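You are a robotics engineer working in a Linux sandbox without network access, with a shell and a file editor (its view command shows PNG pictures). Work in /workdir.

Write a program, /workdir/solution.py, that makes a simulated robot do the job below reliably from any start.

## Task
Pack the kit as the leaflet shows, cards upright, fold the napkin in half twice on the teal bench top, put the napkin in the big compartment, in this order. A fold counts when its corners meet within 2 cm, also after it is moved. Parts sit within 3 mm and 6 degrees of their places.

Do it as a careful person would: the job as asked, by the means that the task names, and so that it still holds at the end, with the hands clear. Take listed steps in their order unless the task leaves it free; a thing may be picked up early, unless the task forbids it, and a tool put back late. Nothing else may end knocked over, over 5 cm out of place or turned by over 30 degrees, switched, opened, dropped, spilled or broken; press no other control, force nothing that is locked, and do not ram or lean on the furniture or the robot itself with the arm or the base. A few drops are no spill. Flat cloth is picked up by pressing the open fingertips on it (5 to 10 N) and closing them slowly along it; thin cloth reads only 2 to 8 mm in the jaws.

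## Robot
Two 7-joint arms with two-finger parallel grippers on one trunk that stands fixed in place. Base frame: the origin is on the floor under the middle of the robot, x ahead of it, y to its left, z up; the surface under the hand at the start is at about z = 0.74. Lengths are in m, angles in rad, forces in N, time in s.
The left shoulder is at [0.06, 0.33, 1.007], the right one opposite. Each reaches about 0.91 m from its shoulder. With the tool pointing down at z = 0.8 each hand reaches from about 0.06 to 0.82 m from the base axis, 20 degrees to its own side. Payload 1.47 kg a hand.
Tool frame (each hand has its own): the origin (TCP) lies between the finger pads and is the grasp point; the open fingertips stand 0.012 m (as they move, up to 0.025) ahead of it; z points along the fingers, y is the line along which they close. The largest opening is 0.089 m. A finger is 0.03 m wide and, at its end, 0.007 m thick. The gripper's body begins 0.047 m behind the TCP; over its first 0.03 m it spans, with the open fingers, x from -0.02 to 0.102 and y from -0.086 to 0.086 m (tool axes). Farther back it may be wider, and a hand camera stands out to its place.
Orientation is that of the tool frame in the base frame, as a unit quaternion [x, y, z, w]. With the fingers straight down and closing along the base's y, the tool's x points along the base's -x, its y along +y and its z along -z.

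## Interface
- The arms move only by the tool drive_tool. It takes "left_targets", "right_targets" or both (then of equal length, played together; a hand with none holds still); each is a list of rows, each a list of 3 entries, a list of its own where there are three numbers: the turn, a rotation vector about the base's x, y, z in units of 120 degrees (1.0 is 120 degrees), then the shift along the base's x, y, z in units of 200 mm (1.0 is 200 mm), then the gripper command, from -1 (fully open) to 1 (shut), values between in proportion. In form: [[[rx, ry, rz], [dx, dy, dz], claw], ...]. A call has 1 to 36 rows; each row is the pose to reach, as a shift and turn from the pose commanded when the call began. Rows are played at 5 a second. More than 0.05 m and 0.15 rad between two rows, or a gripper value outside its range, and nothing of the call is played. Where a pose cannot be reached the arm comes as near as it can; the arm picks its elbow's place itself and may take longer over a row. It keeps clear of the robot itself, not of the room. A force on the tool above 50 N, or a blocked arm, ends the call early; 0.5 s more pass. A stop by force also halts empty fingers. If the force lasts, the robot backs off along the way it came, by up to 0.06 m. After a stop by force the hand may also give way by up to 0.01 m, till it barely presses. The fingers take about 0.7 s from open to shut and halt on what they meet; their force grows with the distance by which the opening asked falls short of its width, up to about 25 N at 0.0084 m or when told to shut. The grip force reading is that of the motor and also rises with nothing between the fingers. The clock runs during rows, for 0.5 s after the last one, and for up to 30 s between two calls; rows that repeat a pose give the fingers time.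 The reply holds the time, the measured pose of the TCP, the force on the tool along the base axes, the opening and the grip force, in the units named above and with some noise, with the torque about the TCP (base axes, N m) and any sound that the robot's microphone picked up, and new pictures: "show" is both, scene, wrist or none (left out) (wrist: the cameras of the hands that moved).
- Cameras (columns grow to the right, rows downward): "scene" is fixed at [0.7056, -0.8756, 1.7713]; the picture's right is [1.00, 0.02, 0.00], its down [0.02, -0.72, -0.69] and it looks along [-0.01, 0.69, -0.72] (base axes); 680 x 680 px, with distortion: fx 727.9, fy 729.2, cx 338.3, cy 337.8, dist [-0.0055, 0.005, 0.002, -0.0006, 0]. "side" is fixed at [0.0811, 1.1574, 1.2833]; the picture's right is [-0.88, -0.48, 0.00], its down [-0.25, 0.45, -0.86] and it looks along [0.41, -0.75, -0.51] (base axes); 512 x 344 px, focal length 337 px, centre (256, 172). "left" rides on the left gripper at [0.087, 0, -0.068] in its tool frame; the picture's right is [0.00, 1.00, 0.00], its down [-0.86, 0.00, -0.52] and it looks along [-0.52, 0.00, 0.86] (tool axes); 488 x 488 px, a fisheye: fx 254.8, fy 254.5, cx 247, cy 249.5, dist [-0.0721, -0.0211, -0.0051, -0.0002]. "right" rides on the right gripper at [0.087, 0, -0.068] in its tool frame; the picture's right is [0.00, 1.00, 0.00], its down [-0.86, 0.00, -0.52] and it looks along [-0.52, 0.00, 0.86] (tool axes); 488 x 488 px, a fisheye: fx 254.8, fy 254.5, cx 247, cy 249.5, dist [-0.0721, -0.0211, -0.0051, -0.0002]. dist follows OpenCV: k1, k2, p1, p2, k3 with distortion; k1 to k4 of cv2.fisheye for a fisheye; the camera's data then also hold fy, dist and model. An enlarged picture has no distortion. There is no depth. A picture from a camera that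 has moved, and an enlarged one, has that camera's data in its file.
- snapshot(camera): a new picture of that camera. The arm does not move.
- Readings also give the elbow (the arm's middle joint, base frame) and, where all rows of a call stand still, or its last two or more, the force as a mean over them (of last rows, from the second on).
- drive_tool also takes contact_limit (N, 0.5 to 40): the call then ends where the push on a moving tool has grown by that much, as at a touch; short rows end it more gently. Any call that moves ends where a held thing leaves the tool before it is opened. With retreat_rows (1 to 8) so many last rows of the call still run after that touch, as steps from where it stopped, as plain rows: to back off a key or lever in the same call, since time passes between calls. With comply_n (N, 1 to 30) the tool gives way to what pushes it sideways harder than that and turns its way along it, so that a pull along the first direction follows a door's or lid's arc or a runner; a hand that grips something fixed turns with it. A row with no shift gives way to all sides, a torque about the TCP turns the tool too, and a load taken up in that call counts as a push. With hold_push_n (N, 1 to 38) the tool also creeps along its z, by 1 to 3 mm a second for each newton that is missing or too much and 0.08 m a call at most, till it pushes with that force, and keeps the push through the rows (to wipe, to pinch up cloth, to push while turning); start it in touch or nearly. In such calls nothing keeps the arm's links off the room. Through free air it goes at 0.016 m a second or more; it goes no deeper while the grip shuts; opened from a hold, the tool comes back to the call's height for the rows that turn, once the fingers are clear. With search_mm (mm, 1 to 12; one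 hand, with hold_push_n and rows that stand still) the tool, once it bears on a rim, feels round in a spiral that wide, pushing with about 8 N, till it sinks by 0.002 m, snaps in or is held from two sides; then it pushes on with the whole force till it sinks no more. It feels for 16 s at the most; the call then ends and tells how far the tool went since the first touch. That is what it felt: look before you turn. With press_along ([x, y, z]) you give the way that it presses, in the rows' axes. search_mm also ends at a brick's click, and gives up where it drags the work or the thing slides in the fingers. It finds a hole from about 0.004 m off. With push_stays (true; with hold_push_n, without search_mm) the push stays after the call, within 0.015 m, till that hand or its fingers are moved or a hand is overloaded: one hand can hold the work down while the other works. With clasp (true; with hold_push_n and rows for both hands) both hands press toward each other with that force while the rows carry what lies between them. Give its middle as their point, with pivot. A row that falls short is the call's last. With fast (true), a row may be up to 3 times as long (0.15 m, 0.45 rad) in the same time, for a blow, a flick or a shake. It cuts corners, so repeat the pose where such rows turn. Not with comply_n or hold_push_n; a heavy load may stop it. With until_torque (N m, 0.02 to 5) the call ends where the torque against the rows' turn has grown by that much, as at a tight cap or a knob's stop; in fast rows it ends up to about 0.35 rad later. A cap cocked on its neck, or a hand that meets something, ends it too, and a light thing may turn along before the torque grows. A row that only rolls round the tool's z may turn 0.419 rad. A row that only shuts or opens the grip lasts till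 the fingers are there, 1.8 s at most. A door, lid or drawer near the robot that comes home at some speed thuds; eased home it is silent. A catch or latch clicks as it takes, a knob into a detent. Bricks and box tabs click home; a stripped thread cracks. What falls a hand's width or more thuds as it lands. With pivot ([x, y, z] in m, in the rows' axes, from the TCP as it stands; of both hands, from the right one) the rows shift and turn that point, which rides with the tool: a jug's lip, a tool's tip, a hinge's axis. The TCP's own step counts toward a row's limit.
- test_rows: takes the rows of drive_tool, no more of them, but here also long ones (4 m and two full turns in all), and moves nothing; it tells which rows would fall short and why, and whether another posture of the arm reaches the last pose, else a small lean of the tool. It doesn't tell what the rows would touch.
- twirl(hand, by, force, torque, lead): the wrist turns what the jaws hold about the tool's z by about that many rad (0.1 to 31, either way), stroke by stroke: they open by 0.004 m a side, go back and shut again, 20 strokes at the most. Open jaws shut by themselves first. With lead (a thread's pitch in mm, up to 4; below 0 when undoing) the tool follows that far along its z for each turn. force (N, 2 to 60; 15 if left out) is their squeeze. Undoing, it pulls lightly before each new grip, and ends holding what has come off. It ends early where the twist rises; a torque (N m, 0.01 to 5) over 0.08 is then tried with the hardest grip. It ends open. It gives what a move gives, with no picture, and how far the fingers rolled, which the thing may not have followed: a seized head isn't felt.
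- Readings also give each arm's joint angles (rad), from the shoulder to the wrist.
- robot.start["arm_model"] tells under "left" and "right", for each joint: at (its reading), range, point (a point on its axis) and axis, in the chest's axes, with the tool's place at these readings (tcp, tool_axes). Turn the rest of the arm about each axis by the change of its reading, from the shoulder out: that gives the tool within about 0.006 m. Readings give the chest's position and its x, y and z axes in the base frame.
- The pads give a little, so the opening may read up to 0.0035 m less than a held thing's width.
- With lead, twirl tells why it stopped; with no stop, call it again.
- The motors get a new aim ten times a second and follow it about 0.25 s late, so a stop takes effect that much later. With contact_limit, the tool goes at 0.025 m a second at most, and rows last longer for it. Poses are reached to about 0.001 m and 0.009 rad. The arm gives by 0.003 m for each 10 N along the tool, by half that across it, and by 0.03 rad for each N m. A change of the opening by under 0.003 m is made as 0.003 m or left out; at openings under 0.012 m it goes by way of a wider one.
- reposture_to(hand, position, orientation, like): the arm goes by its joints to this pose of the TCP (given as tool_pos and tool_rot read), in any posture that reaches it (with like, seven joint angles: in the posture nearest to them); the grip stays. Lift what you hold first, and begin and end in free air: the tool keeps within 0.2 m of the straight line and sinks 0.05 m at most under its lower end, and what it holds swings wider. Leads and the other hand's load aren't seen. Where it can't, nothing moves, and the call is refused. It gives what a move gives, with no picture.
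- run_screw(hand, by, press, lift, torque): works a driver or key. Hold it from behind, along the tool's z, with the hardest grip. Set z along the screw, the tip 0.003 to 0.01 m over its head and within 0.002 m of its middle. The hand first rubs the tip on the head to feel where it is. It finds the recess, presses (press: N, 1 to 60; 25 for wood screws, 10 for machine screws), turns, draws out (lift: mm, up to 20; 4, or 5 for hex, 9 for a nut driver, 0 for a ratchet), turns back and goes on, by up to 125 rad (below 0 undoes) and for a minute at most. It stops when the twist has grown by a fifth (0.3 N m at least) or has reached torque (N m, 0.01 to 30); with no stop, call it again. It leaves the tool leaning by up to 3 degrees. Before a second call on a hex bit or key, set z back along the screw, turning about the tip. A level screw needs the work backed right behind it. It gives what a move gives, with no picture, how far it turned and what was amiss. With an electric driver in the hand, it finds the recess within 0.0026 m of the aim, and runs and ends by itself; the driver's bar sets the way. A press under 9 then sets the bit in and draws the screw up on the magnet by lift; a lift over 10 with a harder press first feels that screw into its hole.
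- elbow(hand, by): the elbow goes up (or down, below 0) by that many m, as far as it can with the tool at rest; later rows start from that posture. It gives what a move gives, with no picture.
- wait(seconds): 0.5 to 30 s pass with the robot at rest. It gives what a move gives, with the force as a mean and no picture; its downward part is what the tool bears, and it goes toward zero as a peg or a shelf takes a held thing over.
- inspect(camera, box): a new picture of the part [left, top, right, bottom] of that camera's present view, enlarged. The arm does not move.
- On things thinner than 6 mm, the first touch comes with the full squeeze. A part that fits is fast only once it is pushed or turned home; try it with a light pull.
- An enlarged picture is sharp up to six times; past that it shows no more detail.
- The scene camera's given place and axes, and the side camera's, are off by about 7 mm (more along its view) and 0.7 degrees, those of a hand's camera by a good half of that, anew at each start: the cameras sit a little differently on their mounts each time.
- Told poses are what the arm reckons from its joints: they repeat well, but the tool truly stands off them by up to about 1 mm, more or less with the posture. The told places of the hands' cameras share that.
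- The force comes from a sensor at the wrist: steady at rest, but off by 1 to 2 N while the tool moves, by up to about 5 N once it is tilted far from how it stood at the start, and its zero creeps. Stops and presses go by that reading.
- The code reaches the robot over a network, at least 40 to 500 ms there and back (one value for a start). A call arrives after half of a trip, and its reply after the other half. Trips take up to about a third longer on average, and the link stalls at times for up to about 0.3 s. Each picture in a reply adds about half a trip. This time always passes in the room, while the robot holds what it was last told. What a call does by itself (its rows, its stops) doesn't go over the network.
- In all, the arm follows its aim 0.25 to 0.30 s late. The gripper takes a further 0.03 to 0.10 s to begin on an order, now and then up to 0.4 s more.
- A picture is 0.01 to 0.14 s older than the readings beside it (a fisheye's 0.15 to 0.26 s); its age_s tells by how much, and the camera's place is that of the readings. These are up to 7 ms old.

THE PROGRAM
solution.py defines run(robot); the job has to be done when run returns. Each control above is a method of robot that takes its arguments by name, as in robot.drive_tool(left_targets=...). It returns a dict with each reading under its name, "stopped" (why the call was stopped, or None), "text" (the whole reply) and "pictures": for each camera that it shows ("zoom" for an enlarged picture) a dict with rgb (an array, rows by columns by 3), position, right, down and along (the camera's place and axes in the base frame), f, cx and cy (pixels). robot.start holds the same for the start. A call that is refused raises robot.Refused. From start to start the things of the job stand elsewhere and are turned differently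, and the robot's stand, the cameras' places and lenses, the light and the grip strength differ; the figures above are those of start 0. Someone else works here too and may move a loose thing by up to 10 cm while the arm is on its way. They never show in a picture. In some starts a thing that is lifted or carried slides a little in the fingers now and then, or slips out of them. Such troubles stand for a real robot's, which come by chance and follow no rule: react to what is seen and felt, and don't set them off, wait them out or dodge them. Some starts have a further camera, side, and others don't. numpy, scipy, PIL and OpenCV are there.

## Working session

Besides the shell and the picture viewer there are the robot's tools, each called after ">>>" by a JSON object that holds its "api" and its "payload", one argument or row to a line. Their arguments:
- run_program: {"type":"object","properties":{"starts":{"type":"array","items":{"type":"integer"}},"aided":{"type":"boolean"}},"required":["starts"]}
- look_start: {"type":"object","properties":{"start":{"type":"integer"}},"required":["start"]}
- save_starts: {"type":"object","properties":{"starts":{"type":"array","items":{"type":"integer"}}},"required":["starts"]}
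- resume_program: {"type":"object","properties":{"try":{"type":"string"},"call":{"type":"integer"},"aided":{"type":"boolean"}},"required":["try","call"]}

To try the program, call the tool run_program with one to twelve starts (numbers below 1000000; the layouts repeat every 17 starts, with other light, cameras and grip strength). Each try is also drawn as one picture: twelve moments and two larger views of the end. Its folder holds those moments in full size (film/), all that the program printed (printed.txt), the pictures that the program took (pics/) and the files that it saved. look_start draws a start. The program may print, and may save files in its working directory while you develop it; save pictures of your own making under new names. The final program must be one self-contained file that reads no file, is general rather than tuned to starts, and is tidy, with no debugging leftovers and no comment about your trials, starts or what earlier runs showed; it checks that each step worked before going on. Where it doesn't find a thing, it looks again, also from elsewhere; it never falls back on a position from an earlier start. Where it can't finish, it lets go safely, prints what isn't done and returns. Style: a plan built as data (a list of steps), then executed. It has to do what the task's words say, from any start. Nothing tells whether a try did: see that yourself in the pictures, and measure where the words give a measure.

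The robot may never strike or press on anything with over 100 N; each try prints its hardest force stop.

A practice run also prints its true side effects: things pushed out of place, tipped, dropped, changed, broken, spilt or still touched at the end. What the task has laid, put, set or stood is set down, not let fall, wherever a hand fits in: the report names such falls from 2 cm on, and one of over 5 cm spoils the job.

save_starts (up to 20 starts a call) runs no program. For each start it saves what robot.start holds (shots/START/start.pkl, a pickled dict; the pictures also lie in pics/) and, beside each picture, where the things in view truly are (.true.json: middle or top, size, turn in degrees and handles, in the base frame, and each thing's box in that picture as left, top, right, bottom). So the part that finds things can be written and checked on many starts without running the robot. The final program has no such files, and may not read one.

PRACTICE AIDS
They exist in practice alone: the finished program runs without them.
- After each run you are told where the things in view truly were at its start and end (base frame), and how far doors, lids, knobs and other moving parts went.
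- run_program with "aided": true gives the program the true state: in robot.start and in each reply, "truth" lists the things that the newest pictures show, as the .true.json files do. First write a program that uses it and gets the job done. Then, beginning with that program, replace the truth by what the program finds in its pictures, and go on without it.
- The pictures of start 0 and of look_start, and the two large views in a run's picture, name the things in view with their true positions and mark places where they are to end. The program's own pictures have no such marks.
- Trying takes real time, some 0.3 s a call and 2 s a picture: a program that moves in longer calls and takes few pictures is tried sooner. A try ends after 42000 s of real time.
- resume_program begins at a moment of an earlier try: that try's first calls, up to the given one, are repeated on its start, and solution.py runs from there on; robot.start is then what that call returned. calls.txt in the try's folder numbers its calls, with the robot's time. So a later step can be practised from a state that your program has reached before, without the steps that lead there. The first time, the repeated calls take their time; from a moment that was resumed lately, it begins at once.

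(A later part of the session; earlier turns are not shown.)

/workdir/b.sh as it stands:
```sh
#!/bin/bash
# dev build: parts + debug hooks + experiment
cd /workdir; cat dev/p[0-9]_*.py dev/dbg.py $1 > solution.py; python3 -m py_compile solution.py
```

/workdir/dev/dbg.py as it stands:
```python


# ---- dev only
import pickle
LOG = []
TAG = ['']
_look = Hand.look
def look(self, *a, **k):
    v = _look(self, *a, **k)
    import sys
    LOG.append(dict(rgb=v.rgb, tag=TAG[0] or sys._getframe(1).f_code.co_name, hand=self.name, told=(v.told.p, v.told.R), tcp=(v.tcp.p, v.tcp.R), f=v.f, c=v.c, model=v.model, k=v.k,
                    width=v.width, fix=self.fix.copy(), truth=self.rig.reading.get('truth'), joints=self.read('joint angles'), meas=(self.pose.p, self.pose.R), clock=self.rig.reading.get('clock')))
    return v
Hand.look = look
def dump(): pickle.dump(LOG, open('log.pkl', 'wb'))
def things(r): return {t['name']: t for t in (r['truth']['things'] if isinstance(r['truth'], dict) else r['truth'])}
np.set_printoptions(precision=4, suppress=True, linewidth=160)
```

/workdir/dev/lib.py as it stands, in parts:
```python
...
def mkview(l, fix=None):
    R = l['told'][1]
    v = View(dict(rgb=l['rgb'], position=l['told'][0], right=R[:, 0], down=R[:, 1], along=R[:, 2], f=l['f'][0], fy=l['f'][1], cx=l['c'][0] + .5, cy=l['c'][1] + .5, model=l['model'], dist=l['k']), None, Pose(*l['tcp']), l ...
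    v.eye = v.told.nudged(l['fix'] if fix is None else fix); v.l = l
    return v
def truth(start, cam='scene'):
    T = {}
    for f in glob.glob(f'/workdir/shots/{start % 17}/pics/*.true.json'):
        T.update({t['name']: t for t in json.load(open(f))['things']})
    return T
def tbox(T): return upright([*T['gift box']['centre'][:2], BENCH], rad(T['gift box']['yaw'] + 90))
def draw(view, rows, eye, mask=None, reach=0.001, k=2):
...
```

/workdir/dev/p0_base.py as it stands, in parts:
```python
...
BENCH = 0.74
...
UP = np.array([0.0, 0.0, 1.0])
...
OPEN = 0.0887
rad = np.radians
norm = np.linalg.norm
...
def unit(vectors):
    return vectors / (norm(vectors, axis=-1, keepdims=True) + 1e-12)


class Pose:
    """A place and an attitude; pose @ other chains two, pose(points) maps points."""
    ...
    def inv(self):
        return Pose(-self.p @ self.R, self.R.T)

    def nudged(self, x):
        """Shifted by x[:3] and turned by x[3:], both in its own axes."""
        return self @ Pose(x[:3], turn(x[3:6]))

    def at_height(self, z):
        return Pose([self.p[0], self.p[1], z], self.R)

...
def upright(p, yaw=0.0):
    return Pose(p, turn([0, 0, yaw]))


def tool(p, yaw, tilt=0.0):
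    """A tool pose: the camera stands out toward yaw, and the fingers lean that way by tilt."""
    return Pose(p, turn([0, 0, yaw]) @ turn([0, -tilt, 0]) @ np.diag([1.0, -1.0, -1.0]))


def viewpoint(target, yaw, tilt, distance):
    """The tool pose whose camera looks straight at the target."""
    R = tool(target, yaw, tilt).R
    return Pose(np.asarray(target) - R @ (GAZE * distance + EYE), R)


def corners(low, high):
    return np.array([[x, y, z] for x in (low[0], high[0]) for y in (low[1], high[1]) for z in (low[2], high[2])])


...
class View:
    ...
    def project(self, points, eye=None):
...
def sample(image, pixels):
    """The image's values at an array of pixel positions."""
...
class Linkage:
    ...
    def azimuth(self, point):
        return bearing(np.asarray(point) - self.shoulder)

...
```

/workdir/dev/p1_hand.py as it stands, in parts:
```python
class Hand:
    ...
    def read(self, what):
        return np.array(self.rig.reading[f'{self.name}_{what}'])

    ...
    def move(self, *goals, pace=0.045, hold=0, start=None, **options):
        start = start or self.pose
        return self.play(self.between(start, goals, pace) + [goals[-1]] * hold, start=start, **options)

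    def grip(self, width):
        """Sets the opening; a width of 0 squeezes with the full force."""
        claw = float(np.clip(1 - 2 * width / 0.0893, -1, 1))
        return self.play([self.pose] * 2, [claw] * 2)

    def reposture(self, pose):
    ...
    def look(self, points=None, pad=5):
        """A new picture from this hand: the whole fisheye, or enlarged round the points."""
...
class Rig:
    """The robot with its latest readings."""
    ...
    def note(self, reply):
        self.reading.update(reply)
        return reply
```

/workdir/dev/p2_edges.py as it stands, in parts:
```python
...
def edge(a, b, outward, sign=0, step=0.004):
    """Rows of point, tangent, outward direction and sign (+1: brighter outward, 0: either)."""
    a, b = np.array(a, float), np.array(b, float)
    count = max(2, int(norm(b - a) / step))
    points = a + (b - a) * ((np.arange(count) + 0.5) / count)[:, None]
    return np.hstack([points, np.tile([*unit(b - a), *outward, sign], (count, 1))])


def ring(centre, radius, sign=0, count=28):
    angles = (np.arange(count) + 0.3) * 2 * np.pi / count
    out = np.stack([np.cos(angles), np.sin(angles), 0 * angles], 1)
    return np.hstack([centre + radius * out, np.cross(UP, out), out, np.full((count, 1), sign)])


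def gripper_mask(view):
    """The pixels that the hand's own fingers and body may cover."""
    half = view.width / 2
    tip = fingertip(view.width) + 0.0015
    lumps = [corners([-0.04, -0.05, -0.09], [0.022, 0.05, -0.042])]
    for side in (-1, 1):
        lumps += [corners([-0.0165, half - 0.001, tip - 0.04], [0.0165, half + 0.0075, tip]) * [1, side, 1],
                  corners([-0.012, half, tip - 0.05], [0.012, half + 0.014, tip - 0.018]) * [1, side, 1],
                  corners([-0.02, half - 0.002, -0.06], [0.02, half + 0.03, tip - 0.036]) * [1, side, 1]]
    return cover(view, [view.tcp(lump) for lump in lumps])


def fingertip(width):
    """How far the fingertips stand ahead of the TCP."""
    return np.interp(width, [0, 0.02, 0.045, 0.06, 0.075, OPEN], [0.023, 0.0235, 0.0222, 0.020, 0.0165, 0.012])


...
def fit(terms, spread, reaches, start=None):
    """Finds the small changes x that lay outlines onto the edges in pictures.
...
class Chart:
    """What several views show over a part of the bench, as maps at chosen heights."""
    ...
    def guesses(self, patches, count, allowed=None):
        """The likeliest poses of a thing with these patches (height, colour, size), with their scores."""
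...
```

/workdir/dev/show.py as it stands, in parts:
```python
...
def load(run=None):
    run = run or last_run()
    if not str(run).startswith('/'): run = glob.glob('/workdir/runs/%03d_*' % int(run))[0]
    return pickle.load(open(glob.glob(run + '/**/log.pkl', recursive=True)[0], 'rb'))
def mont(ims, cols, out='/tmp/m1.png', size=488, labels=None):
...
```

```bash
cd /workdir; cat > dev/p3_kit.py <<'E'


# ---------------------------------------------------------------- the kit

# Colours as ranges of redness, blueness and brightness relative to the bench top.
GREEN = ((0.0, 0.2), (-0.8, -0.38), (-0.1, 0.7))
YELLOW = ((0.38, 0.55), (-1.1, -0.55), (0.2, 0.8))
RED = ((0.85, 1.5), (-0.42, -0.12), (-0.35, 0.3))
BLACK = ((0.28, 0.4), (-0.05, 0.03), (-0.95, -0.25))
WHITE = ((0.22, 0.34), (-0.03, 0.04), (0.7, 1.1))
IVORY = ((0.27, 0.37), (-0.14, -0.07), (0.0, 0.9))
WOOD = ((0.4, 0.53), (-0.3, -0.19), (-0.15, 0.7))
GOLD = ((0.42, 0.58), (-0.92, -0.62), (-0.55, 0.35))
AMBER = ((0.56, 0.9), (-0.6, -0.14), (-0.8, 0.05))
FOREST = ((-0.16, 0.08), (-0.23, -0.14), (-0.95, 0.1))
WALNUT = ((0.4, 0.56), (-0.18, -0.07), (-0.8, -0.15))

# The box's frame: x runs toward the holes, y to the left, and z starts on the bench.
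FLOOR, TRAY, RIM, LEDGE = 0.006, 0.0222, 0.036, 0.0175
BACK_ROW, FRONT_ROW, PITCH = 0.1442, 0.0883, 0.053
HOLES = ([(BACK_ROW, (1.5 - k) * PITCH, r) for k, r in enumerate((0.021, 0.021, 0.019, 0.0175))]
         + [(FRONT_ROW, (1.5 - k) * PITCH, 0.016) for k in range(4)])
SLOT_LINE = -0.1729
SLOTS = ((0.0359, 0.0916, 0.004), (-0.0577, 0.0495, 0.005))     # middle, length, width
GUIDE_LINE = 0.0555
BAY = np.array([-0.055, 0.0, FLOOR])                            # the middle of the big compartment
BOX_PATCHES = [(0.03, WOOD, (0.346, 0.236))]


def box_rows():
    far, near, half, wall = 0.18, -0.1656, 0.11775, 0.0075
    rows = [ring([x, y, TRAY], r, 1) for x, y, r in HOLES]
    for x, out in ((far, 1), (near, -1)):
        rows += [edge([x, -0.114, RIM], [x, 0.114, RIM], [out, 0, 0], -1, 0.006),
                 edge([x - out * wall, -0.105, RIM], [x - out * wall, 0.105, RIM], [-out, 0, 0], -1, 0.006)]
    for out in (-1, 1):
        rows.append(edge([near + 0.004, out * half, RIM], [far - 0.004, out * half, RIM], [0, out, 0], -1, 0.006))
        for y, length, width in SLOTS:
            x, end = SLOT_LINE + out * width / 2, y + out * length / 2
            rows += [edge([x, y - length / 2 + 0.002, LEDGE], [x, y + length / 2 - 0.002, LEDGE], [out, 0, 0], 1, 0.003),
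                     edge([SLOT_LINE - 0.001, end, LEDGE], [SLOT_LINE + 0.001, end, LEDGE], [0, out, 0], 1, 0.0006)]
    return np.vstack(rows)


BOX_ROWS = box_rows()


def box_outline(eye):
    """The box's edges that stand out from this place: rims seen against what lies beyond, holes, slots."""
    points, sight = BOX_ROWS[:, :3], eye.p - BOX_ROWS[:, :3]
    at_rim = points + sight * ((RIM - points[:, 2]) / sight[:, 2])[:, None]
    rim = (points[:, 2] == RIM) & ((sight * BOX_ROWS[:, 6:9]).sum(1) < -0.005)
    hole = (points[:, 2] == TRAY) & (at_rim[:, 0] < 0.170) & (abs(at_rim[:, 1]) < 0.108)
    slot = (points[:, 2] == LEDGE) & (at_rim[:, 0] < -0.1675)
    return BOX_ROWS[rim | hole | slot]


def finger_rows(width):
    """The edges of the fingers against the background, in the tool frame."""
    half, tip = width / 2, 0.0200
    rows = []
    for s in (-1, 1):
        rows += [edge([0.015, s * (half + 0.0061), tip - 0.014], [0.015, s * (half + 0.0061), tip - 0.001], [0, s, 0], 1, 0.0006),
                 edge([0.015, s * (half + 0.0018), tip], [0.015, s * (half + 0.0055), tip], [0, 0, 1], 1, 0.0002)]
    return np.vstack(rows)


def flat(x):
    """A change of (x, y, yaw) as a nudge of a pose."""
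    return [x[0], x[1], 0, 0, 0, x[2]]


def find_box(view):
    """The box's pose from one wide picture, or None."""
    best = (0.45, None)
    mask = gripper_mask(view)
    for pose, _ in Chart([view], (0.2, -0.55), (1.0, 0.45), 0.005).guesses(BOX_PATCHES, 2):
        for half_turn in (0, np.pi):
            guess = pose.nudged(flat([0, 0, half_turn])).nudged(flat([-0.007, 0, 0]))
            term = (view, mask, box_outline, lambda x: guess.nudged(flat(x)).inv() @ view.eye.nudged(x[3:]))
            x, met, count = fit([term], [0.01, 0.01, 0.05] + [0.004] * 3, (0.012, 0.008, 0.005, 0.003)) if False else \
                fit([term], [0.01, 0.01, 0.05] + [0.003] * 6, (0.012, 0.008, 0.005, 0.003))
            if met > best[0] and count > 150:
                best = (met, guess.nudged(flat(x)))
    return best[1]


def solve_mount(views, finger_view, box):
    """The camera's offset from its told place, the box's pose, and how well both outlines were met."""
    def box_eye(k, view):
        return lambda x: box.nudged([*x[6:9], 0, 0, x[9]]).inv() @ view.told.nudged(x[:6] + x[10 + 6 * k:16 + 6 * k])

    spread = [0.005] * 3 + [0.007] * 3 + [0.01, 0.01, 0.0005, 0.03] + ([0.0003] * 3 + [0.0004] * 3) * len(views)
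    terms = [(view, gripper_mask(view), box_outline, box_eye(k, view)) for k, view in enumerate(views)]
    x, _, _ = fit(terms, spread, (0.009, 0.007, 0.005, 0.003, 0.002))
    rows, clear = finger_rows(finger_view.width), np.zeros(finger_view.rgb.shape[:2], np.uint8)
    mount = finger_view.tcp.inv() @ finger_view.told
    terms.append((finger_view, clear, lambda eye: rows, lambda x: mount.nudged(x[:6])))
    if FING[0]: x, met, _ = fit(terms, spread, (0.003, 0.002, 0.0015, 0.001), x)
    else: met = 0
    _, fingers_met, _ = fit(terms[-1:], [1e-6] * 6, [0.001], x[:6]) if False else fit([(finger_view, clear, lambda eye: rows, lambda y: mount.nudged(x[:6]))], [1], [0.001])
    return x[:6], box.nudged([*x[6:9], 0, 0, x[9]]), min(met, fingers_met)
FING = [1]
E
python3 - <<'E'
import re
p='/workdir/dev/p3_kit.py'; s=open(p).read()
s=s.replace("""fit([term], [0.01, 0.01, 0.05] + [0.004] * 3, (0.012, 0.008, 0.005, 0.003)) if False else \\
                fit(""","fit(")
s=s.replace("fit(terms[-1:], [1e-6] * 6, [0.001], x[:6]) if False else fit(","fit(")
open(p,'w').write(s)
E
cat > /tmp/a.py <<'E'
exec(open('/workdir/dev/lib.py').read())
D=[];ims=[]; FIX={}
for s in range(9):
    L=load('/workdir/runs/006_start%d'%s); T=truth(s)
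    for h in ('right','left'):
        V=[mkview(l) for l in L if l['hand']==h]; t=time.time()
        b=find_box(V[0]); t1=time.time()-t
        if b is None: print(s,h,'no box'); continue
        FING[0]=0; fx,b2,_=solve_mount(V[1:6],V[6],b)
        FING[0]=1; t=time.time(); fx3,b3,met=solve_mount(V[1:6],V[6],b); FIX[s,h]=fx3
        v=V[6]; rows=finger_rows(v.width); eye=v.tcp.inv()@v.told.nudged(fx); clear=np.zeros((488,488),np.uint8)
        x,m,n=fit([(v,clear,lambda e:rows,lambda x:Pose([0,x[0],x[1]])@eye@Pose([0,0,x[2]]))],[.003]*3,(.003,.002,.001,.001))
        D.append(x*1000)
        print(s,h,(b.p-tbox(T).p)*1000,(b3.p-tbox(T).p)*1000,'%.2f'%np.degrees(b3.yaw),fx3*1000,(fx3-fx)*1000,x*1000,'%.2f %.1fs %.1fs'%(met,t1,time.time()-t),v.width)
        if s<2: ims.append(draw(v,rows,v.tcp.inv()@v.told.nudged(fx3),gripper_mask(mkview(v.l,fx3))*0+0)); w=mkview(v.l,fx3); m=gripper_mask(w); m=cv2.resize(m,None,fx=2,fy=2); ims[-1][(m>0)&(cv2.erode(m,np.ones((3,3)))==0)]=(0,255,255)
print(np.mean(D,0),np.std(D,0)); mont(ims[:2],2,size=700); pickle.dump(FIX,open('/workdir/dev/fix006.pkl','wb'))
E
python3 /tmp/a.py
```

```text
0 right [-0.82 -6.28  0.  ] [ 0.02 -1.25 -2.55] 0.95 [-1.25 -3.08  5.92  4.12 -4.92 -2.59] [ 0.09  0.02  3.13  1.54  0.3  -3.45] [0.28 0.23 3.35] 0.85 0.3s 0.4s 0.06
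0 left [-1.42  0.17  0.  ] [-0.87 -0.18 -2.02] 0.97 [-0.14  0.44 -2.4   4.16 -2.01 -0.45] [ 0.26  0.1   2.64  1.27 -0.71  4.61] [ 0.02 -0.27  4.48] 0.76 0.3s 0.3s 0.06
1 right [-0.37  0.78  0.  ] [ 0.61 -1.48 -1.83] -0.85 [-0.66 -0.93 12.79  8.9   5.61  6.55] [ 0.12 -1.69  2.97 -1.97  2.1  -3.26] [0.45 2.89 0.6 ] 0.71 0.2s 0.2s 0.0599
1 left [1.62 0.67 0.  ] [ 0.11 -0.8  -1.78] -0.83 [ 3.69  1.44 -2.45  1.9  -7.62  0.65] [-0.51  0.79  2.57  2.59  0.51  0.64] [-0.45 -1.04  4.12] 0.90 0.2s 0.3s 0.0599
2 right [ 3.75 -0.52  0.  ] [-0.13  0.53 -1.9 ] -2.03 [ -1.68   0.23   1.03   2.06   1.43 -10.38] [ 0.76 -0.35  2.86  0.37 -0.86 -3.91] [0.82 0.75 2.65] 0.80 0.2s 0.4s 0.06
2 left [-0.96  4.14  0.  ] [-0.77 -0.22 -2.31] -2.21 [ 2.8  -1.32  1.75  5.57 -1.29 -0.53] [-0.33  0.39  2.94  1.78  0.49  3.3 ] [-0.42 -0.56  4.38] 0.92 0.2s 0.3s 0.06
3 right [1.17 3.04 0.  ] [-0.66 -0.35 -2.99] 1.27 [ 2.84  0.57  7.64  0.68  0.92 -1.12] [-0.33 -0.28  3.62  1.28  1.16 -3.33] [-0.09  0.72  3.68] 0.93 0.2s 0.3s 0.06
3 left [-2.07 -0.46  0.  ] [-0.09 -0.69 -2.62] 1.08 [ 1.55 -2.47 -0.55  4.55 -6.12  2.74] [-0.69 -0.04  3.14  1.37  1.32  2.82] [-0.67  0.22  3.75] 0.90 0.2s 0.3s 0.06
4 right [3.87 2.23 0.  ] [ 0.22  0.23 -2.41] 0.18 [ 2.37  0.42 13.15  1.17 -5.08 -3.2 ] [-0.16 -0.42  3.49  1.35  0.64 -1.09] [-0.05  1.05  2.95] 0.86 0.2s 0.3s 0.06
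4 left [6.26 2.01 0.  ] [ 1.07  0.44 -2.5 ] 0.06 [ 6.84  5.59 -1.07  0.88 -7.14 -1.21] [-0.8  -1.15  3.03 -0.38 -2.51 -0.58] [-1.08  2.14  1.67] 0.82 0.2s 0.3s 0.06
5 right [1.53 0.61 0.  ] [-0.62 -0.79 -2.66] 5.43 [ 0.29  2.26 10.18 10.04  1.61  0.92] [-0.4  -0.52  3.31  0.7   1.47 -6.49] [-0.02  1.06  2.79] 0.90 0.2s 0.2s 0.06
5 left [-0.33 -1.03  0.  ] [-0.49  0.5  -2.52] 5.69 [-2.34  2.42  1.83  8.82  0.87 -2.94] [-0.72 -0.79  2.94  0.07  0.03  2.54] [-0.83  1.54  2.11] 0.83 0.2s 0.2s 0.06
6 right [ 0.06 -2.13  0.  ] [-0.95  0.99 -2.51] 2.12 [-2.67 -3.34 12.19  1.78  0.62 -1.58] [ 0.45 -0.27  3.59  1.41 -0.04 -1.33] [0.52 0.73 3.39] 0.93 0.3s 0.3s 0.0598
6 left [-1.32  2.38  0.  ] [-0.41  0.77 -2.35] 2.01 [ 1.62 -2.58 -0.    2.43 -4.8   8.45] [-0.94 -1.38  3.19 -0.73 -0.48  4.34] [-1.17  2.53  1.46] 0.75 0.2s 0.4s 0.0598
7 right [1.92 1.17 0.  ] [-0.37 -0.41 -2.31] -3.09 [ 1.88  2.39  4.22  4.66 -1.21 -0.14] [ 0.16 -0.24  3.21  0.92  0.38 -4.94] [0.39 0.59 3.26] 0.89 0.3s 0.3s 0.06
7 left [-2.43  2.79  0.  ] [ 0.47  0.21 -1.38] -3.17 [ 0.07 -2.41 10.33  6.87  3.43 -5.89] [-1.42 -0.3   2.38  0.57  1.45  0.  ] [-1.28  0.65  2.03] 0.75 0.3s 0.3s 0.06
8 right [-1.14  0.    0.  ] [-0.19  0.04 -2.81] 0.96 [ 0.39 -5.1  14.27  0.97  3.82 -9.54] [-0.13 -0.44  3.66  0.82  0.88 -3.7 ] [0.11 0.93 3.27] 0.85 0.2s 0.3s 0.06
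8 left [3.77 2.6  0.  ] [-0.18  0.97 -2.13] 1.07 [0.29 2.97 0.47 4.52 0.35 3.38] [ 0.47 -0.17  2.71  0.89 -1.39  1.96] [0.25 0.47 2.88] 0.83 0.2s 0.3s 0.06
[-0.18  0.81  2.93] [0.6  0.97 1.01]
```

View /tmp/m1.png

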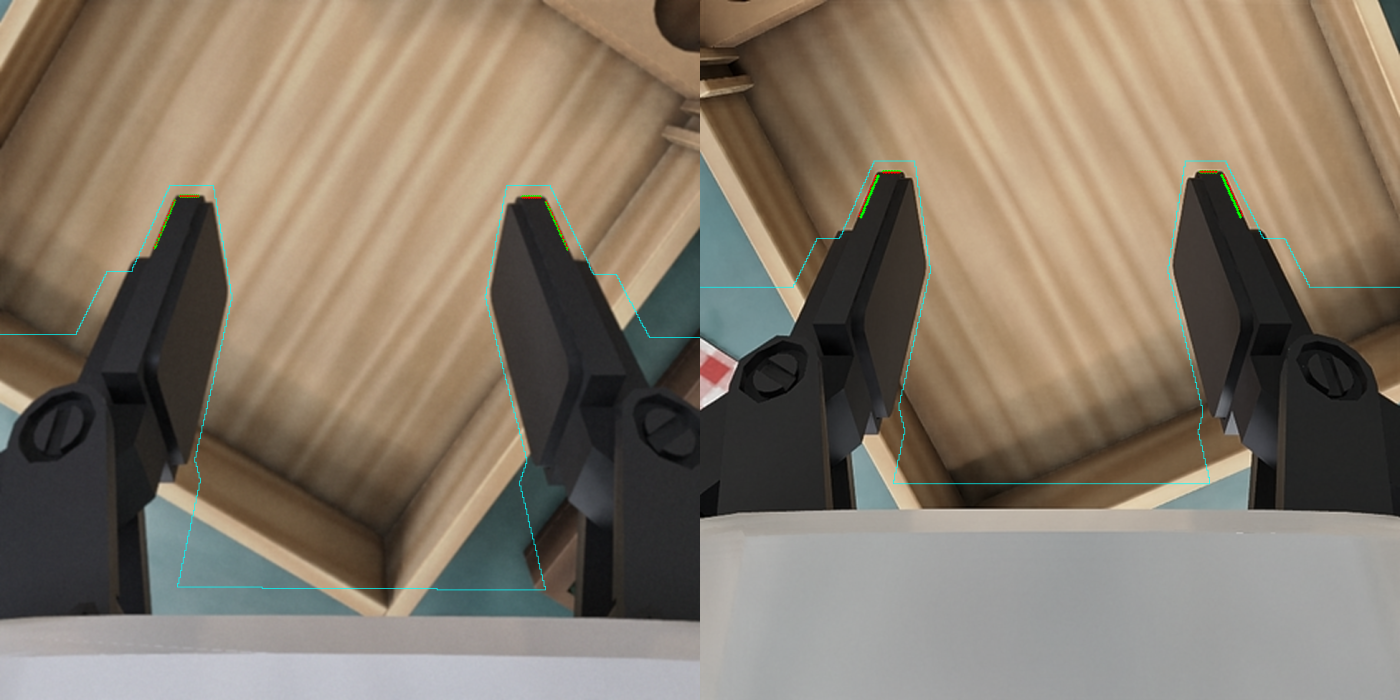

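```bash
cd /workdir; cat > /tmp/b.py <<'E'
exec(open('/workdir/dev/lib.py').read())
D=[]
for s in range(9):
    L=load('/workdir/runs/006_start%d'%s)
    for h in ('right','left'):
        V=[mkview(l) for l in L if l['hand']==h]; b=find_box(V[0])
        FING[0]=0; fx,b2,_=solve_mount(V[1:6],V[6],b)
        v=V[6]; rows=finger_rows(v.width); eye=v.tcp.inv()@v.told.nudged(fx); clear=np.zeros((488,488),np.uint8); o=[]
        for sg in (-1,1):
            r=rows[rows[:,1]*sg>0]
            x,m,n=fit([(v,clear,lambda e:r,lambda x:Pose([0,-x[0],-x[1]])@eye)],[.003]*2,(.003,.002,.001,.001)); o.append(x*1000)
        D.append([(o[1][0]-o[0][0])/2,(o[1][0]+o[0][0])/2,(o[0][1]+o[1][1])/2,o[1][1]-o[0][1],(b2.p[2]-BENCH)*1000]); print(s,h,np.array(D[-1]))
print('wider, y, z, dz(roll), boxz',np.mean(D,0),np.std(D,0))
E
python3 /tmp/b.py
```

```text
0 right [ 0.88 -0.23 -1.12 -0.45  0.07]
0 left [ 1.18  0.03 -0.68  0.67  0.21]
1 right [ 0.17 -0.45 -3.02 -0.3   0.73]
1 left [1.1  0.39 0.24 0.04 0.27]
2 right [ 0.7  -0.79 -1.35 -0.56  0.48]
2 left [ 1.15  0.37 -0.49  0.41  0.14]
3 right [ 1.04  0.   -1.5  -0.32  0.12]
3 left [ 0.96  0.67 -1.15  0.27  0.02]
4 right [ 0.87  0.02 -1.72 -0.13  0.57]
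4 left [ 0.46  1.02 -2.44 -0.19  0.1 ]
5 right [ 0.8   0.01 -1.71 -0.89  0.22]
5 left [ 0.58  0.88 -1.92  0.2   0.02]
6 right [ 0.94 -0.45 -1.67 -0.17  0.51]
6 left [ 0.37  1.17 -2.89  0.44  0.38]
7 right [ 0.91 -0.43 -1.2  -0.63  0.41]
7 left [ 0.56  1.29 -1.2   0.02  0.59]
8 right [ 0.9  -0.13 -1.91 -0.44  0.29]
8 left [ 0.8  -0.24 -0.97  0.19  0.13]
wider, y, z, dz(roll), boxz [ 0.8   0.17 -1.48 -0.1   0.29] [0.27 0.59 0.78 0.4  0.21]
```

```bash
cd /workdir; python3 - <<'E'
p='/workdir/dev/p3_kit.py'; s=open(p).read()
s=s.replace("half, tip = width / 2, 0.0200","half, tip = width / 2, 0.0187").replace("half + 0.0061","half + 0.007").replace("half + 0.0018","half + 0.0026").replace("half + 0.0055","half + 0.0064")
a=s.index("    if FING[0]:"); 
s=s[:a]+'''    x, met, _ = fit(terms, spread, (0.003, 0.002, 0.0015, 0.001), x)
    fingers_met = fit([(finger_view, clear, lambda eye: rows, lambda _: mount.nudged(x[:6]))], [1], [0.001])[1]
    return x[:6], box.nudged([*x[6:8], 0, 0, 0, x[9]]), min(met, fingers_met)
'''
open(p,'w').write(s)
p='/workdir/dev/p2_edges.py'; s=open(p).read()
s=s.replace("return np.interp(width, [0, 0.02, 0.045, 0.06, 0.075, OPEN], [0.023, 0.0235, 0.0222, 0.020, 0.0165, 0.012])","return np.sqrt(0.055 ** 2 - (width / 2 - 0.01) ** 2) - 0.031")
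s=s.replace("half + 0.0075, tip]","half + 0.0082, tip]")
open(p,'w').write(s)
E
cat > /tmp/b.py <<'E'
exec(open('/workdir/dev/lib.py').read())
FIX={}
for s in range(9):
    L=load('/workdir/runs/006_start%d'%s); o=[]
    for h in ('right','left'):
        V=[mkview(l) for l in L if l['hand']==h]; b=find_box(V[0])
        fx,b2,met=solve_mount(V[1:6],V[6],b); FIX[s,h]=fx; o.append((b2,met))
    print(s,(o[0][0].p-o[1][0].p)*1000,(o[0][0].p-tbox(truth(s)).p)*1000,'%.2f'%np.degrees(o[0][0].yaw-o[1][0].yaw),'%.2f %.2f'%(o[0][1],o[1][1]))
pickle.dump(FIX,open('/workdir/dev/fix006.pkl','wb'))
E
python3 /tmp/b.py
cat > dev/e1.py <<'E'
def calib(h):
    h.move(viewpoint([0.58, 0.15 * h.side, BENCH], -0.3 * h.side, rad(20), 0.45), hold=2); box = find_box(h.look())
    az = h.arm.azimuth(box.p); V = []
    for yaw, tilt, dist, du in ((0, 31, .36, -.04), (-50, 5, .3, -0.05), (50, 5, .3, -0.05), (0, 45, .3, 0.08), (0, 20, .22, -0.02)):
        h.move(viewpoint(box([du, 0, 0.02]), az + rad(yaw), rad(tilt), dist), hold=2); V.append(h.look(box(corners([-.18, -.12, .02], [.18, .12, .03]))))
    h.grip(0.06); v = h.look(h.pose(corners([-.015, -.04, -.01], [.015, .04, .025])))
    h.fix, box, met = solve_mount(V, v, box); print(h.name, h.fix * 1000, met)
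    h.move(h.rest); return box
def run(robot):
    rig = Rig(robot); T = things(robot.start); R, Lh = rig.right, rig.left
    for h in rig.hands: h.reposture(h.rest)
    calib(R); calib(Lh)
    Lh.move(tool([0.5, 0.25, 1.0], -np.pi / 2, rad(45))); Lh.move(tool([0.5, 0.2, 0.96], -np.pi / 2, rad(100)))
    for n, z, w in (('dill seed jar', .06, .03), ('garlic bulb', .036, .04), ('salt pot', .055, .04), ('vinegar bottle', .108, .018), ('wooden tamper', .085, .02)):
        c = np.array([*T[n]['centre'][:2], BENCH + z]); tilt = rad(30 if c[0] > .8 else 0); g = tool(c, R.arm.azimuth(c), tilt)
        R.move(g.at_height(0.93)); R.grip(w + 0.025); R.move(g + [0, 0, 0.07], hold=2)
        TAG[0] = 'pre ' + n; R.look(upright([*c[:2], BENCH])(corners([-.02, -.02, 0], [.02, .02, z])))
        R.move(g, pace=0.02); print(n, (R.pose.p - g.p) * 1000, end=' '); R.move(g); print((R.pose.p - g.p) * 1000, end=' ')
        R.grip(0); print(R.width, R.read('finger_force'), R.read('contact_force'))
        pts = g.inv()(upright([*c[:2], BENCH])(corners([-.02, -.02, 0], [.02, .02, z])))
        TAG[0] = 'grip ' + n; R.look(R.pose(pts))
        R.move(g.at_height(0.97), tool([0.5, 0.0, 0.93 + z / 2], np.pi / 2, tilt), hold=2)
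        TAG[0] = 'held ' + n; R.look(R.pose(pts))
        TAG[0] = 'side ' + n; Lh.look(R.pose(pts)); LOG[-1]['other'] = (R.pose.p, R.pose.R); LOG[-1]['z'] = z; LOG[-1]['tilt'] = tilt
        R.move(g.at_height(0.97), g + [0, 0, 0.01]); print(R.move(g + [0, 0, -0.004], contact_limit=3), (R.pose.p - g.p) * 1000, R.read('contact_force'))
        R.grip(w + 0.025); R.move(g.at_height(0.95))
    g = R.pose
    for d in ([.0003, 0, 0], [0, .0003, 0], [0, -.0006, 0], [-.0002, 0, .0005], [0.01, 0, 0], [-0.01, 0, 0]):
        a = R.pose; R.move(a + d); b = R.pose; robot_r = rig.note(robot.wait(seconds=1)); print(np.array(d) * 1000, (b.p - a.p) * 1000, (R.pose.p - a.p) * 1000)
    dump()
E
./b.sh dev/e1.py
```

```text
0 [ 0.91 -1.38  0.  ] [-0.01 -1.44  0.  ] -0.03 0.87 0.96
1 [ 0.45 -0.52  0.  ] [ 0.39 -1.28  0.  ] -0.12 0.74 0.94
2 [0.47 0.43 0.  ] [-0.24  0.29  0.  ] 0.11 0.82 0.92
3 [-0.6  -0.07  0.  ] [-0.54 -0.48  0.  ] 0.13 0.94 0.92
4 [-0.1   0.37  0.  ] [0.34 0.14 0.  ] -0.00 0.88 0.82
5 [ 0.17 -1.42  0.  ] [-0.51 -0.85  0.  ] -0.30 0.92 0.88
6 [-0.17  0.54  0.  ] [-0.86  1.03  0.  ] 0.06 0.96 0.78
7 [-0.64 -0.74  0.  ] [-0.39 -0.56  0.  ] 0.02 0.90 0.78
8 [ 0.22 -0.99  0.  ] [-0.1   0.02  0.  ] -0.17 0.87 0.85
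```

>>> {"api": "run_program", "payload": {
  "starts": [7],
  "aided": true
}}

```text
start 7: the program ran to its end; ended at 200 s after 121 calls; force stops 0; side effects: none; picture: runs/007_start7/film.png
truly, at the start (base frame, m): gift box middle [0.615, -0.036, 0.758], turned -93.0 degrees; dill seed jar middle [0.425, -0.27, 0.773], turned 75.0 degrees; mustard seed jar middle [0.622, -0.28, 0.773], turned -47.0 degrees; chilli flake jar middle [0.569, -0.386, 0.773], turned -154.0 degrees; peppercorn jar middle [0.343, -0.272, 0.773], turned -38.0 degrees; garlic bulb middle [0.344, -0.366, 0.766], turned 99.0 degrees; salt pot middle [0.73, -0.449, 0.769], turned -83.0 degrees; vinegar bottle middle [0.682, -0.278, 0.793], turned -2.0 degrees; wooden tamper middle [0.843, -0.338, 0.785], turned 63.0 degrees; box divider middle [0.632, -0.208, 0.767], turned -4.0 degrees; gift card middle [0.802, -0.219, 0.773], turned -4.0 degrees; kit price ticket middle [0.739, -0.362, 0.769], turned -92.0 degrees; napkin middle [0.626, 0.312, 0.742], its own corners [[0.454, 0.445, 0.741], [0.493, 0.142, 0.741], [0.799, 0.175, 0.741], [0.758, 0.488, 0.741]], 93% lying open; teal bench top top [0.613, 0.09, 0.74], turned -90.0 degrees; big compartment top [0.559, -0.033, 0.746], turned -93.0 degrees; cup tread middle [0.488, -0.81, 0.746], turned -90.0 degrees
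truly, at the end (base frame, m): gift box middle [0.615, -0.036, 0.758], turned -93.0 degrees; dill seed jar middle [0.424, -0.27, 0.773], turned 76.0 degrees; mustard seed jar middle [0.622, -0.28, 0.773], turned -47.0 degrees; chilli flake jar middle [0.569, -0.386, 0.773], turned -154.0 degrees; peppercorn jar middle [0.343, -0.272, 0.773], turned -38.0 degrees; garlic bulb middle [0.344, -0.365, 0.766], turned 100.0 degrees; salt pot middle [0.731, -0.45, 0.769], turned -84.0 degrees; vinegar bottle middle [0.681, -0.277, 0.793], turned -1.0 degrees; wooden tamper middle [0.844, -0.337, 0.785], turned 63.0 degrees; box divider middle [0.632, -0.208, 0.767], turned -4.0 degrees; gift card middle [0.802, -0.219, 0.773], turned -4.0 degrees; kit price ticket middle [0.739, -0.362, 0.769], turned -92.0 degrees; napkin middle [0.626, 0.312, 0.742], its own corners [[0.454, 0.445, 0.741], [0.493, 0.142, 0.741], [0.799, 0.175, 0.741], [0.758, 0.488, 0.741]], 93% lying open; teal bench top top [0.613, 0.09, 0.74], turned -90.0 degrees; big compartment top [0.559, -0.033, 0.746], turned -93.0 degrees; short ticket block middle [0.739, -0.362, 0.748], turned -92.0 degrees
right [ 1.814   2.6761  1.0664  3.758  -0.1297 -0.2223] 0.8934262948207171
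left [ 0.0166 -2.1918  7.1322  6.1479  3.9655 -6.1445] 0.7585170340681363
dill seed jar [-0.2  0.2  0.1] [-0.1  0.3  0.5] 0.0296 21.9 [-0.5  0.   0. ]
stopped in row 1 (right hand): the force on the tool changed by as much as was asked; the commanded pose now lies on the row's line, as far along as the tool got [ 0.  -0.2  0.3] [-0.2  0.3  0.6]
garlic bulb [ 0.5  0.1 -0.7] [0.2 0.  0.6] 0.0376 22.5 [-0.1 -0.1  0.4]
stopped in row 1 (right hand): the force on the tool changed by as much as was asked; the commanded pose now lies on the row's line, as far along as the tool got [-0.2  0.5  0.3] [-0.3 -0.3  1.1]
salt pot [-0.5  0.  -0.1] [ 0.8  0.3 -0.1] 0.04 21.8 [0.  0.1 0.3]
stopped in row 1 (right hand): the force on the tool changed by as much as was asked; the commanded pose now lies on the row's line, as far along as the tool got [ 0.5 -0.6 -0.8] [ 0.1 -0.3 -0.1]
vinegar bottle [ 0.4 -0.1  0.1] [ 0.3 -0.1 -0.2] 0.0184 21.9 [ 0.3 -0.2  0.1]
stopped in row 1 (right hand): the force on the tool changed by as much as was asked; the commanded pose now lies on the row's line, as far along as the tool got [-0.2  1.1 -0.3] [ 0.2 -0.3 -0.2]
wooden tamper [0.4 0.6 0.8] [-0.9 -0.3 -0.5] 0.0216 21.6 [-0.3 -1.2  1.2]
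stopped in row 1 (right hand): the force on the tool changed by as much as was asked; the commanded pose now lies on the row's line, as far along as the tool got [ 0.2  0.8 -1.4] [-0.3 -1.4  1.8]
[0.3 0.  0. ] [ 0.2 -0.1  0.7] [ 0.2 -0.1  0.8]
[0.  0.3 0. ] [0.1 0.  0. ] [0.1 0.  0. ]
[ 0.  -0.6  0. ] [-0.1  0.   0. ] [0. 0. 0.]
[-0.2  0.   0.5] [-0.1  0.   0. ] [0. 0. 0.]
[10.  0.  0.] [10.1 -0.2  1. ] [ 9.7 -0.1  0.3]
[-10.   0.   0.] [-9.4 -0.2 -0.6] [-9.2 -0.2 -0.1]
```

```bash
cd /workdir; python3 dev/show.py - "[14+4*j+i for i in (0,2,3) for j in range(5)]" 5 380
```

```text
(no output)
```

View /tmp/m1.png

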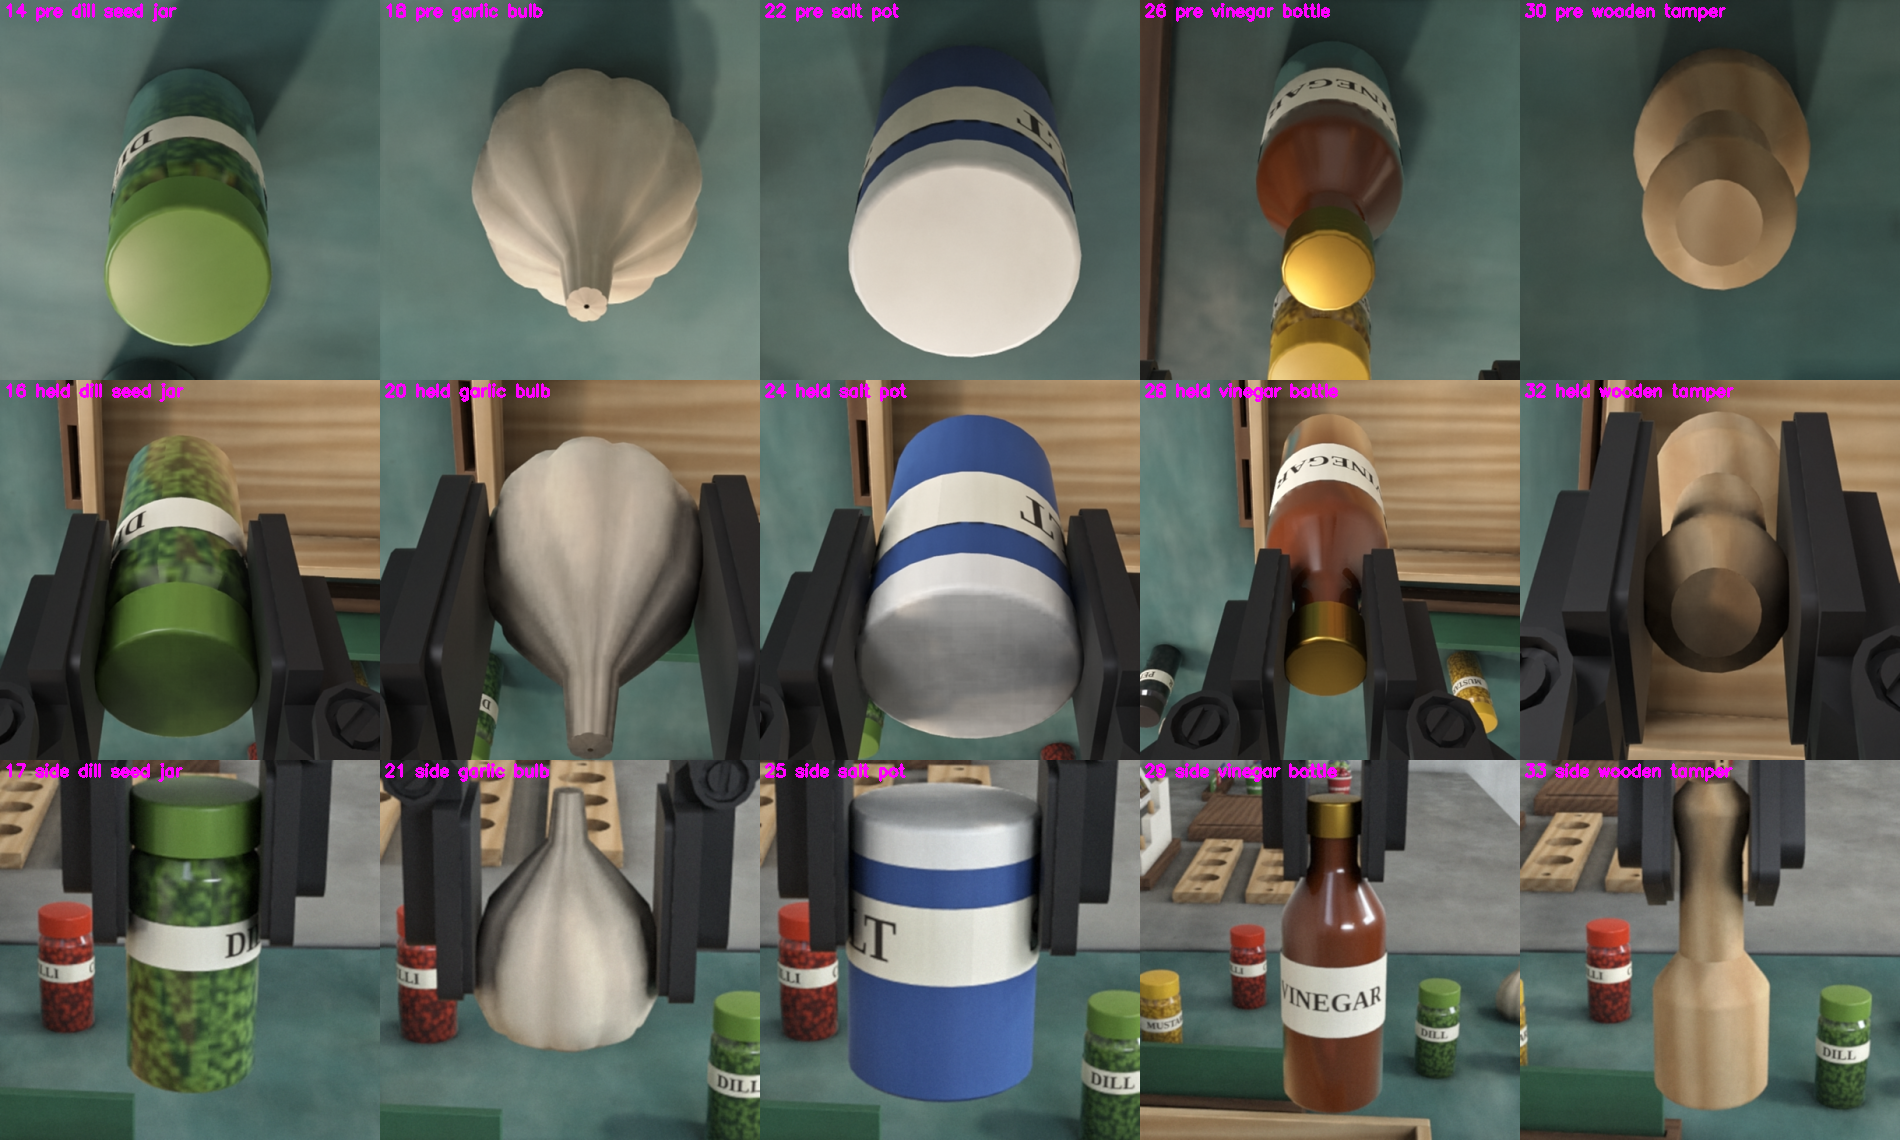

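```bash
cd /workdir
cp dev/e1.py dev/e_calib.py
cat > /tmp/b.py <<'E'
exec(open('/workdir/dev/lib.py').read())
L=load(7); ims=[]
for j in range(5):
    l=L[17+4*j]; v=mkview(l); T=Pose(*l['other']); z=l['z']; base=T.p-[0,0,z]
    side=unit(np.cross(UP,v.eye.p-base)); res=0.115/700
    zz=0.11-np.arange(700)*res; ss=(np.arange(380)-190)*res
    P=base+zz[:,None,None]*UP+ss[None,:,None]*side
    im=sample(v.rgb,v.project(P)).copy()
    d=v.eye.p-base; print(d, np.degrees(np.arctan2(d[2]-0.03,norm(d[:2]))))
    for k in range(0,110,5):
        i=int(round((0.11-k/1000)/res)); im[i,::8]=(255,0,255); cv2.putText(im,str(k),(2,i-2),0,.4,(255,255,0))
    for k in range(-25,26,5):
        i=int(round(k/1000/res+190)); im[::8,i]=(255,0,255); cv2.putText(im,str(k),(i-8,696),0,.35,(255,255,0))
    ims.append(im)
cv2.imwrite('/tmp/m1.png',np.hstack(ims)[...,::-1])
E
python3 /tmp/b.py
```

```text
[0.   0.27 0.13] 20.385530342492256
[0.   0.27 0.12] 18.100709042045985
[0.   0.27 0.13] 19.783846956990594
[0.   0.27 0.16] 24.636974203215342
[-0.    0.27  0.14] 22.56004010314961
```

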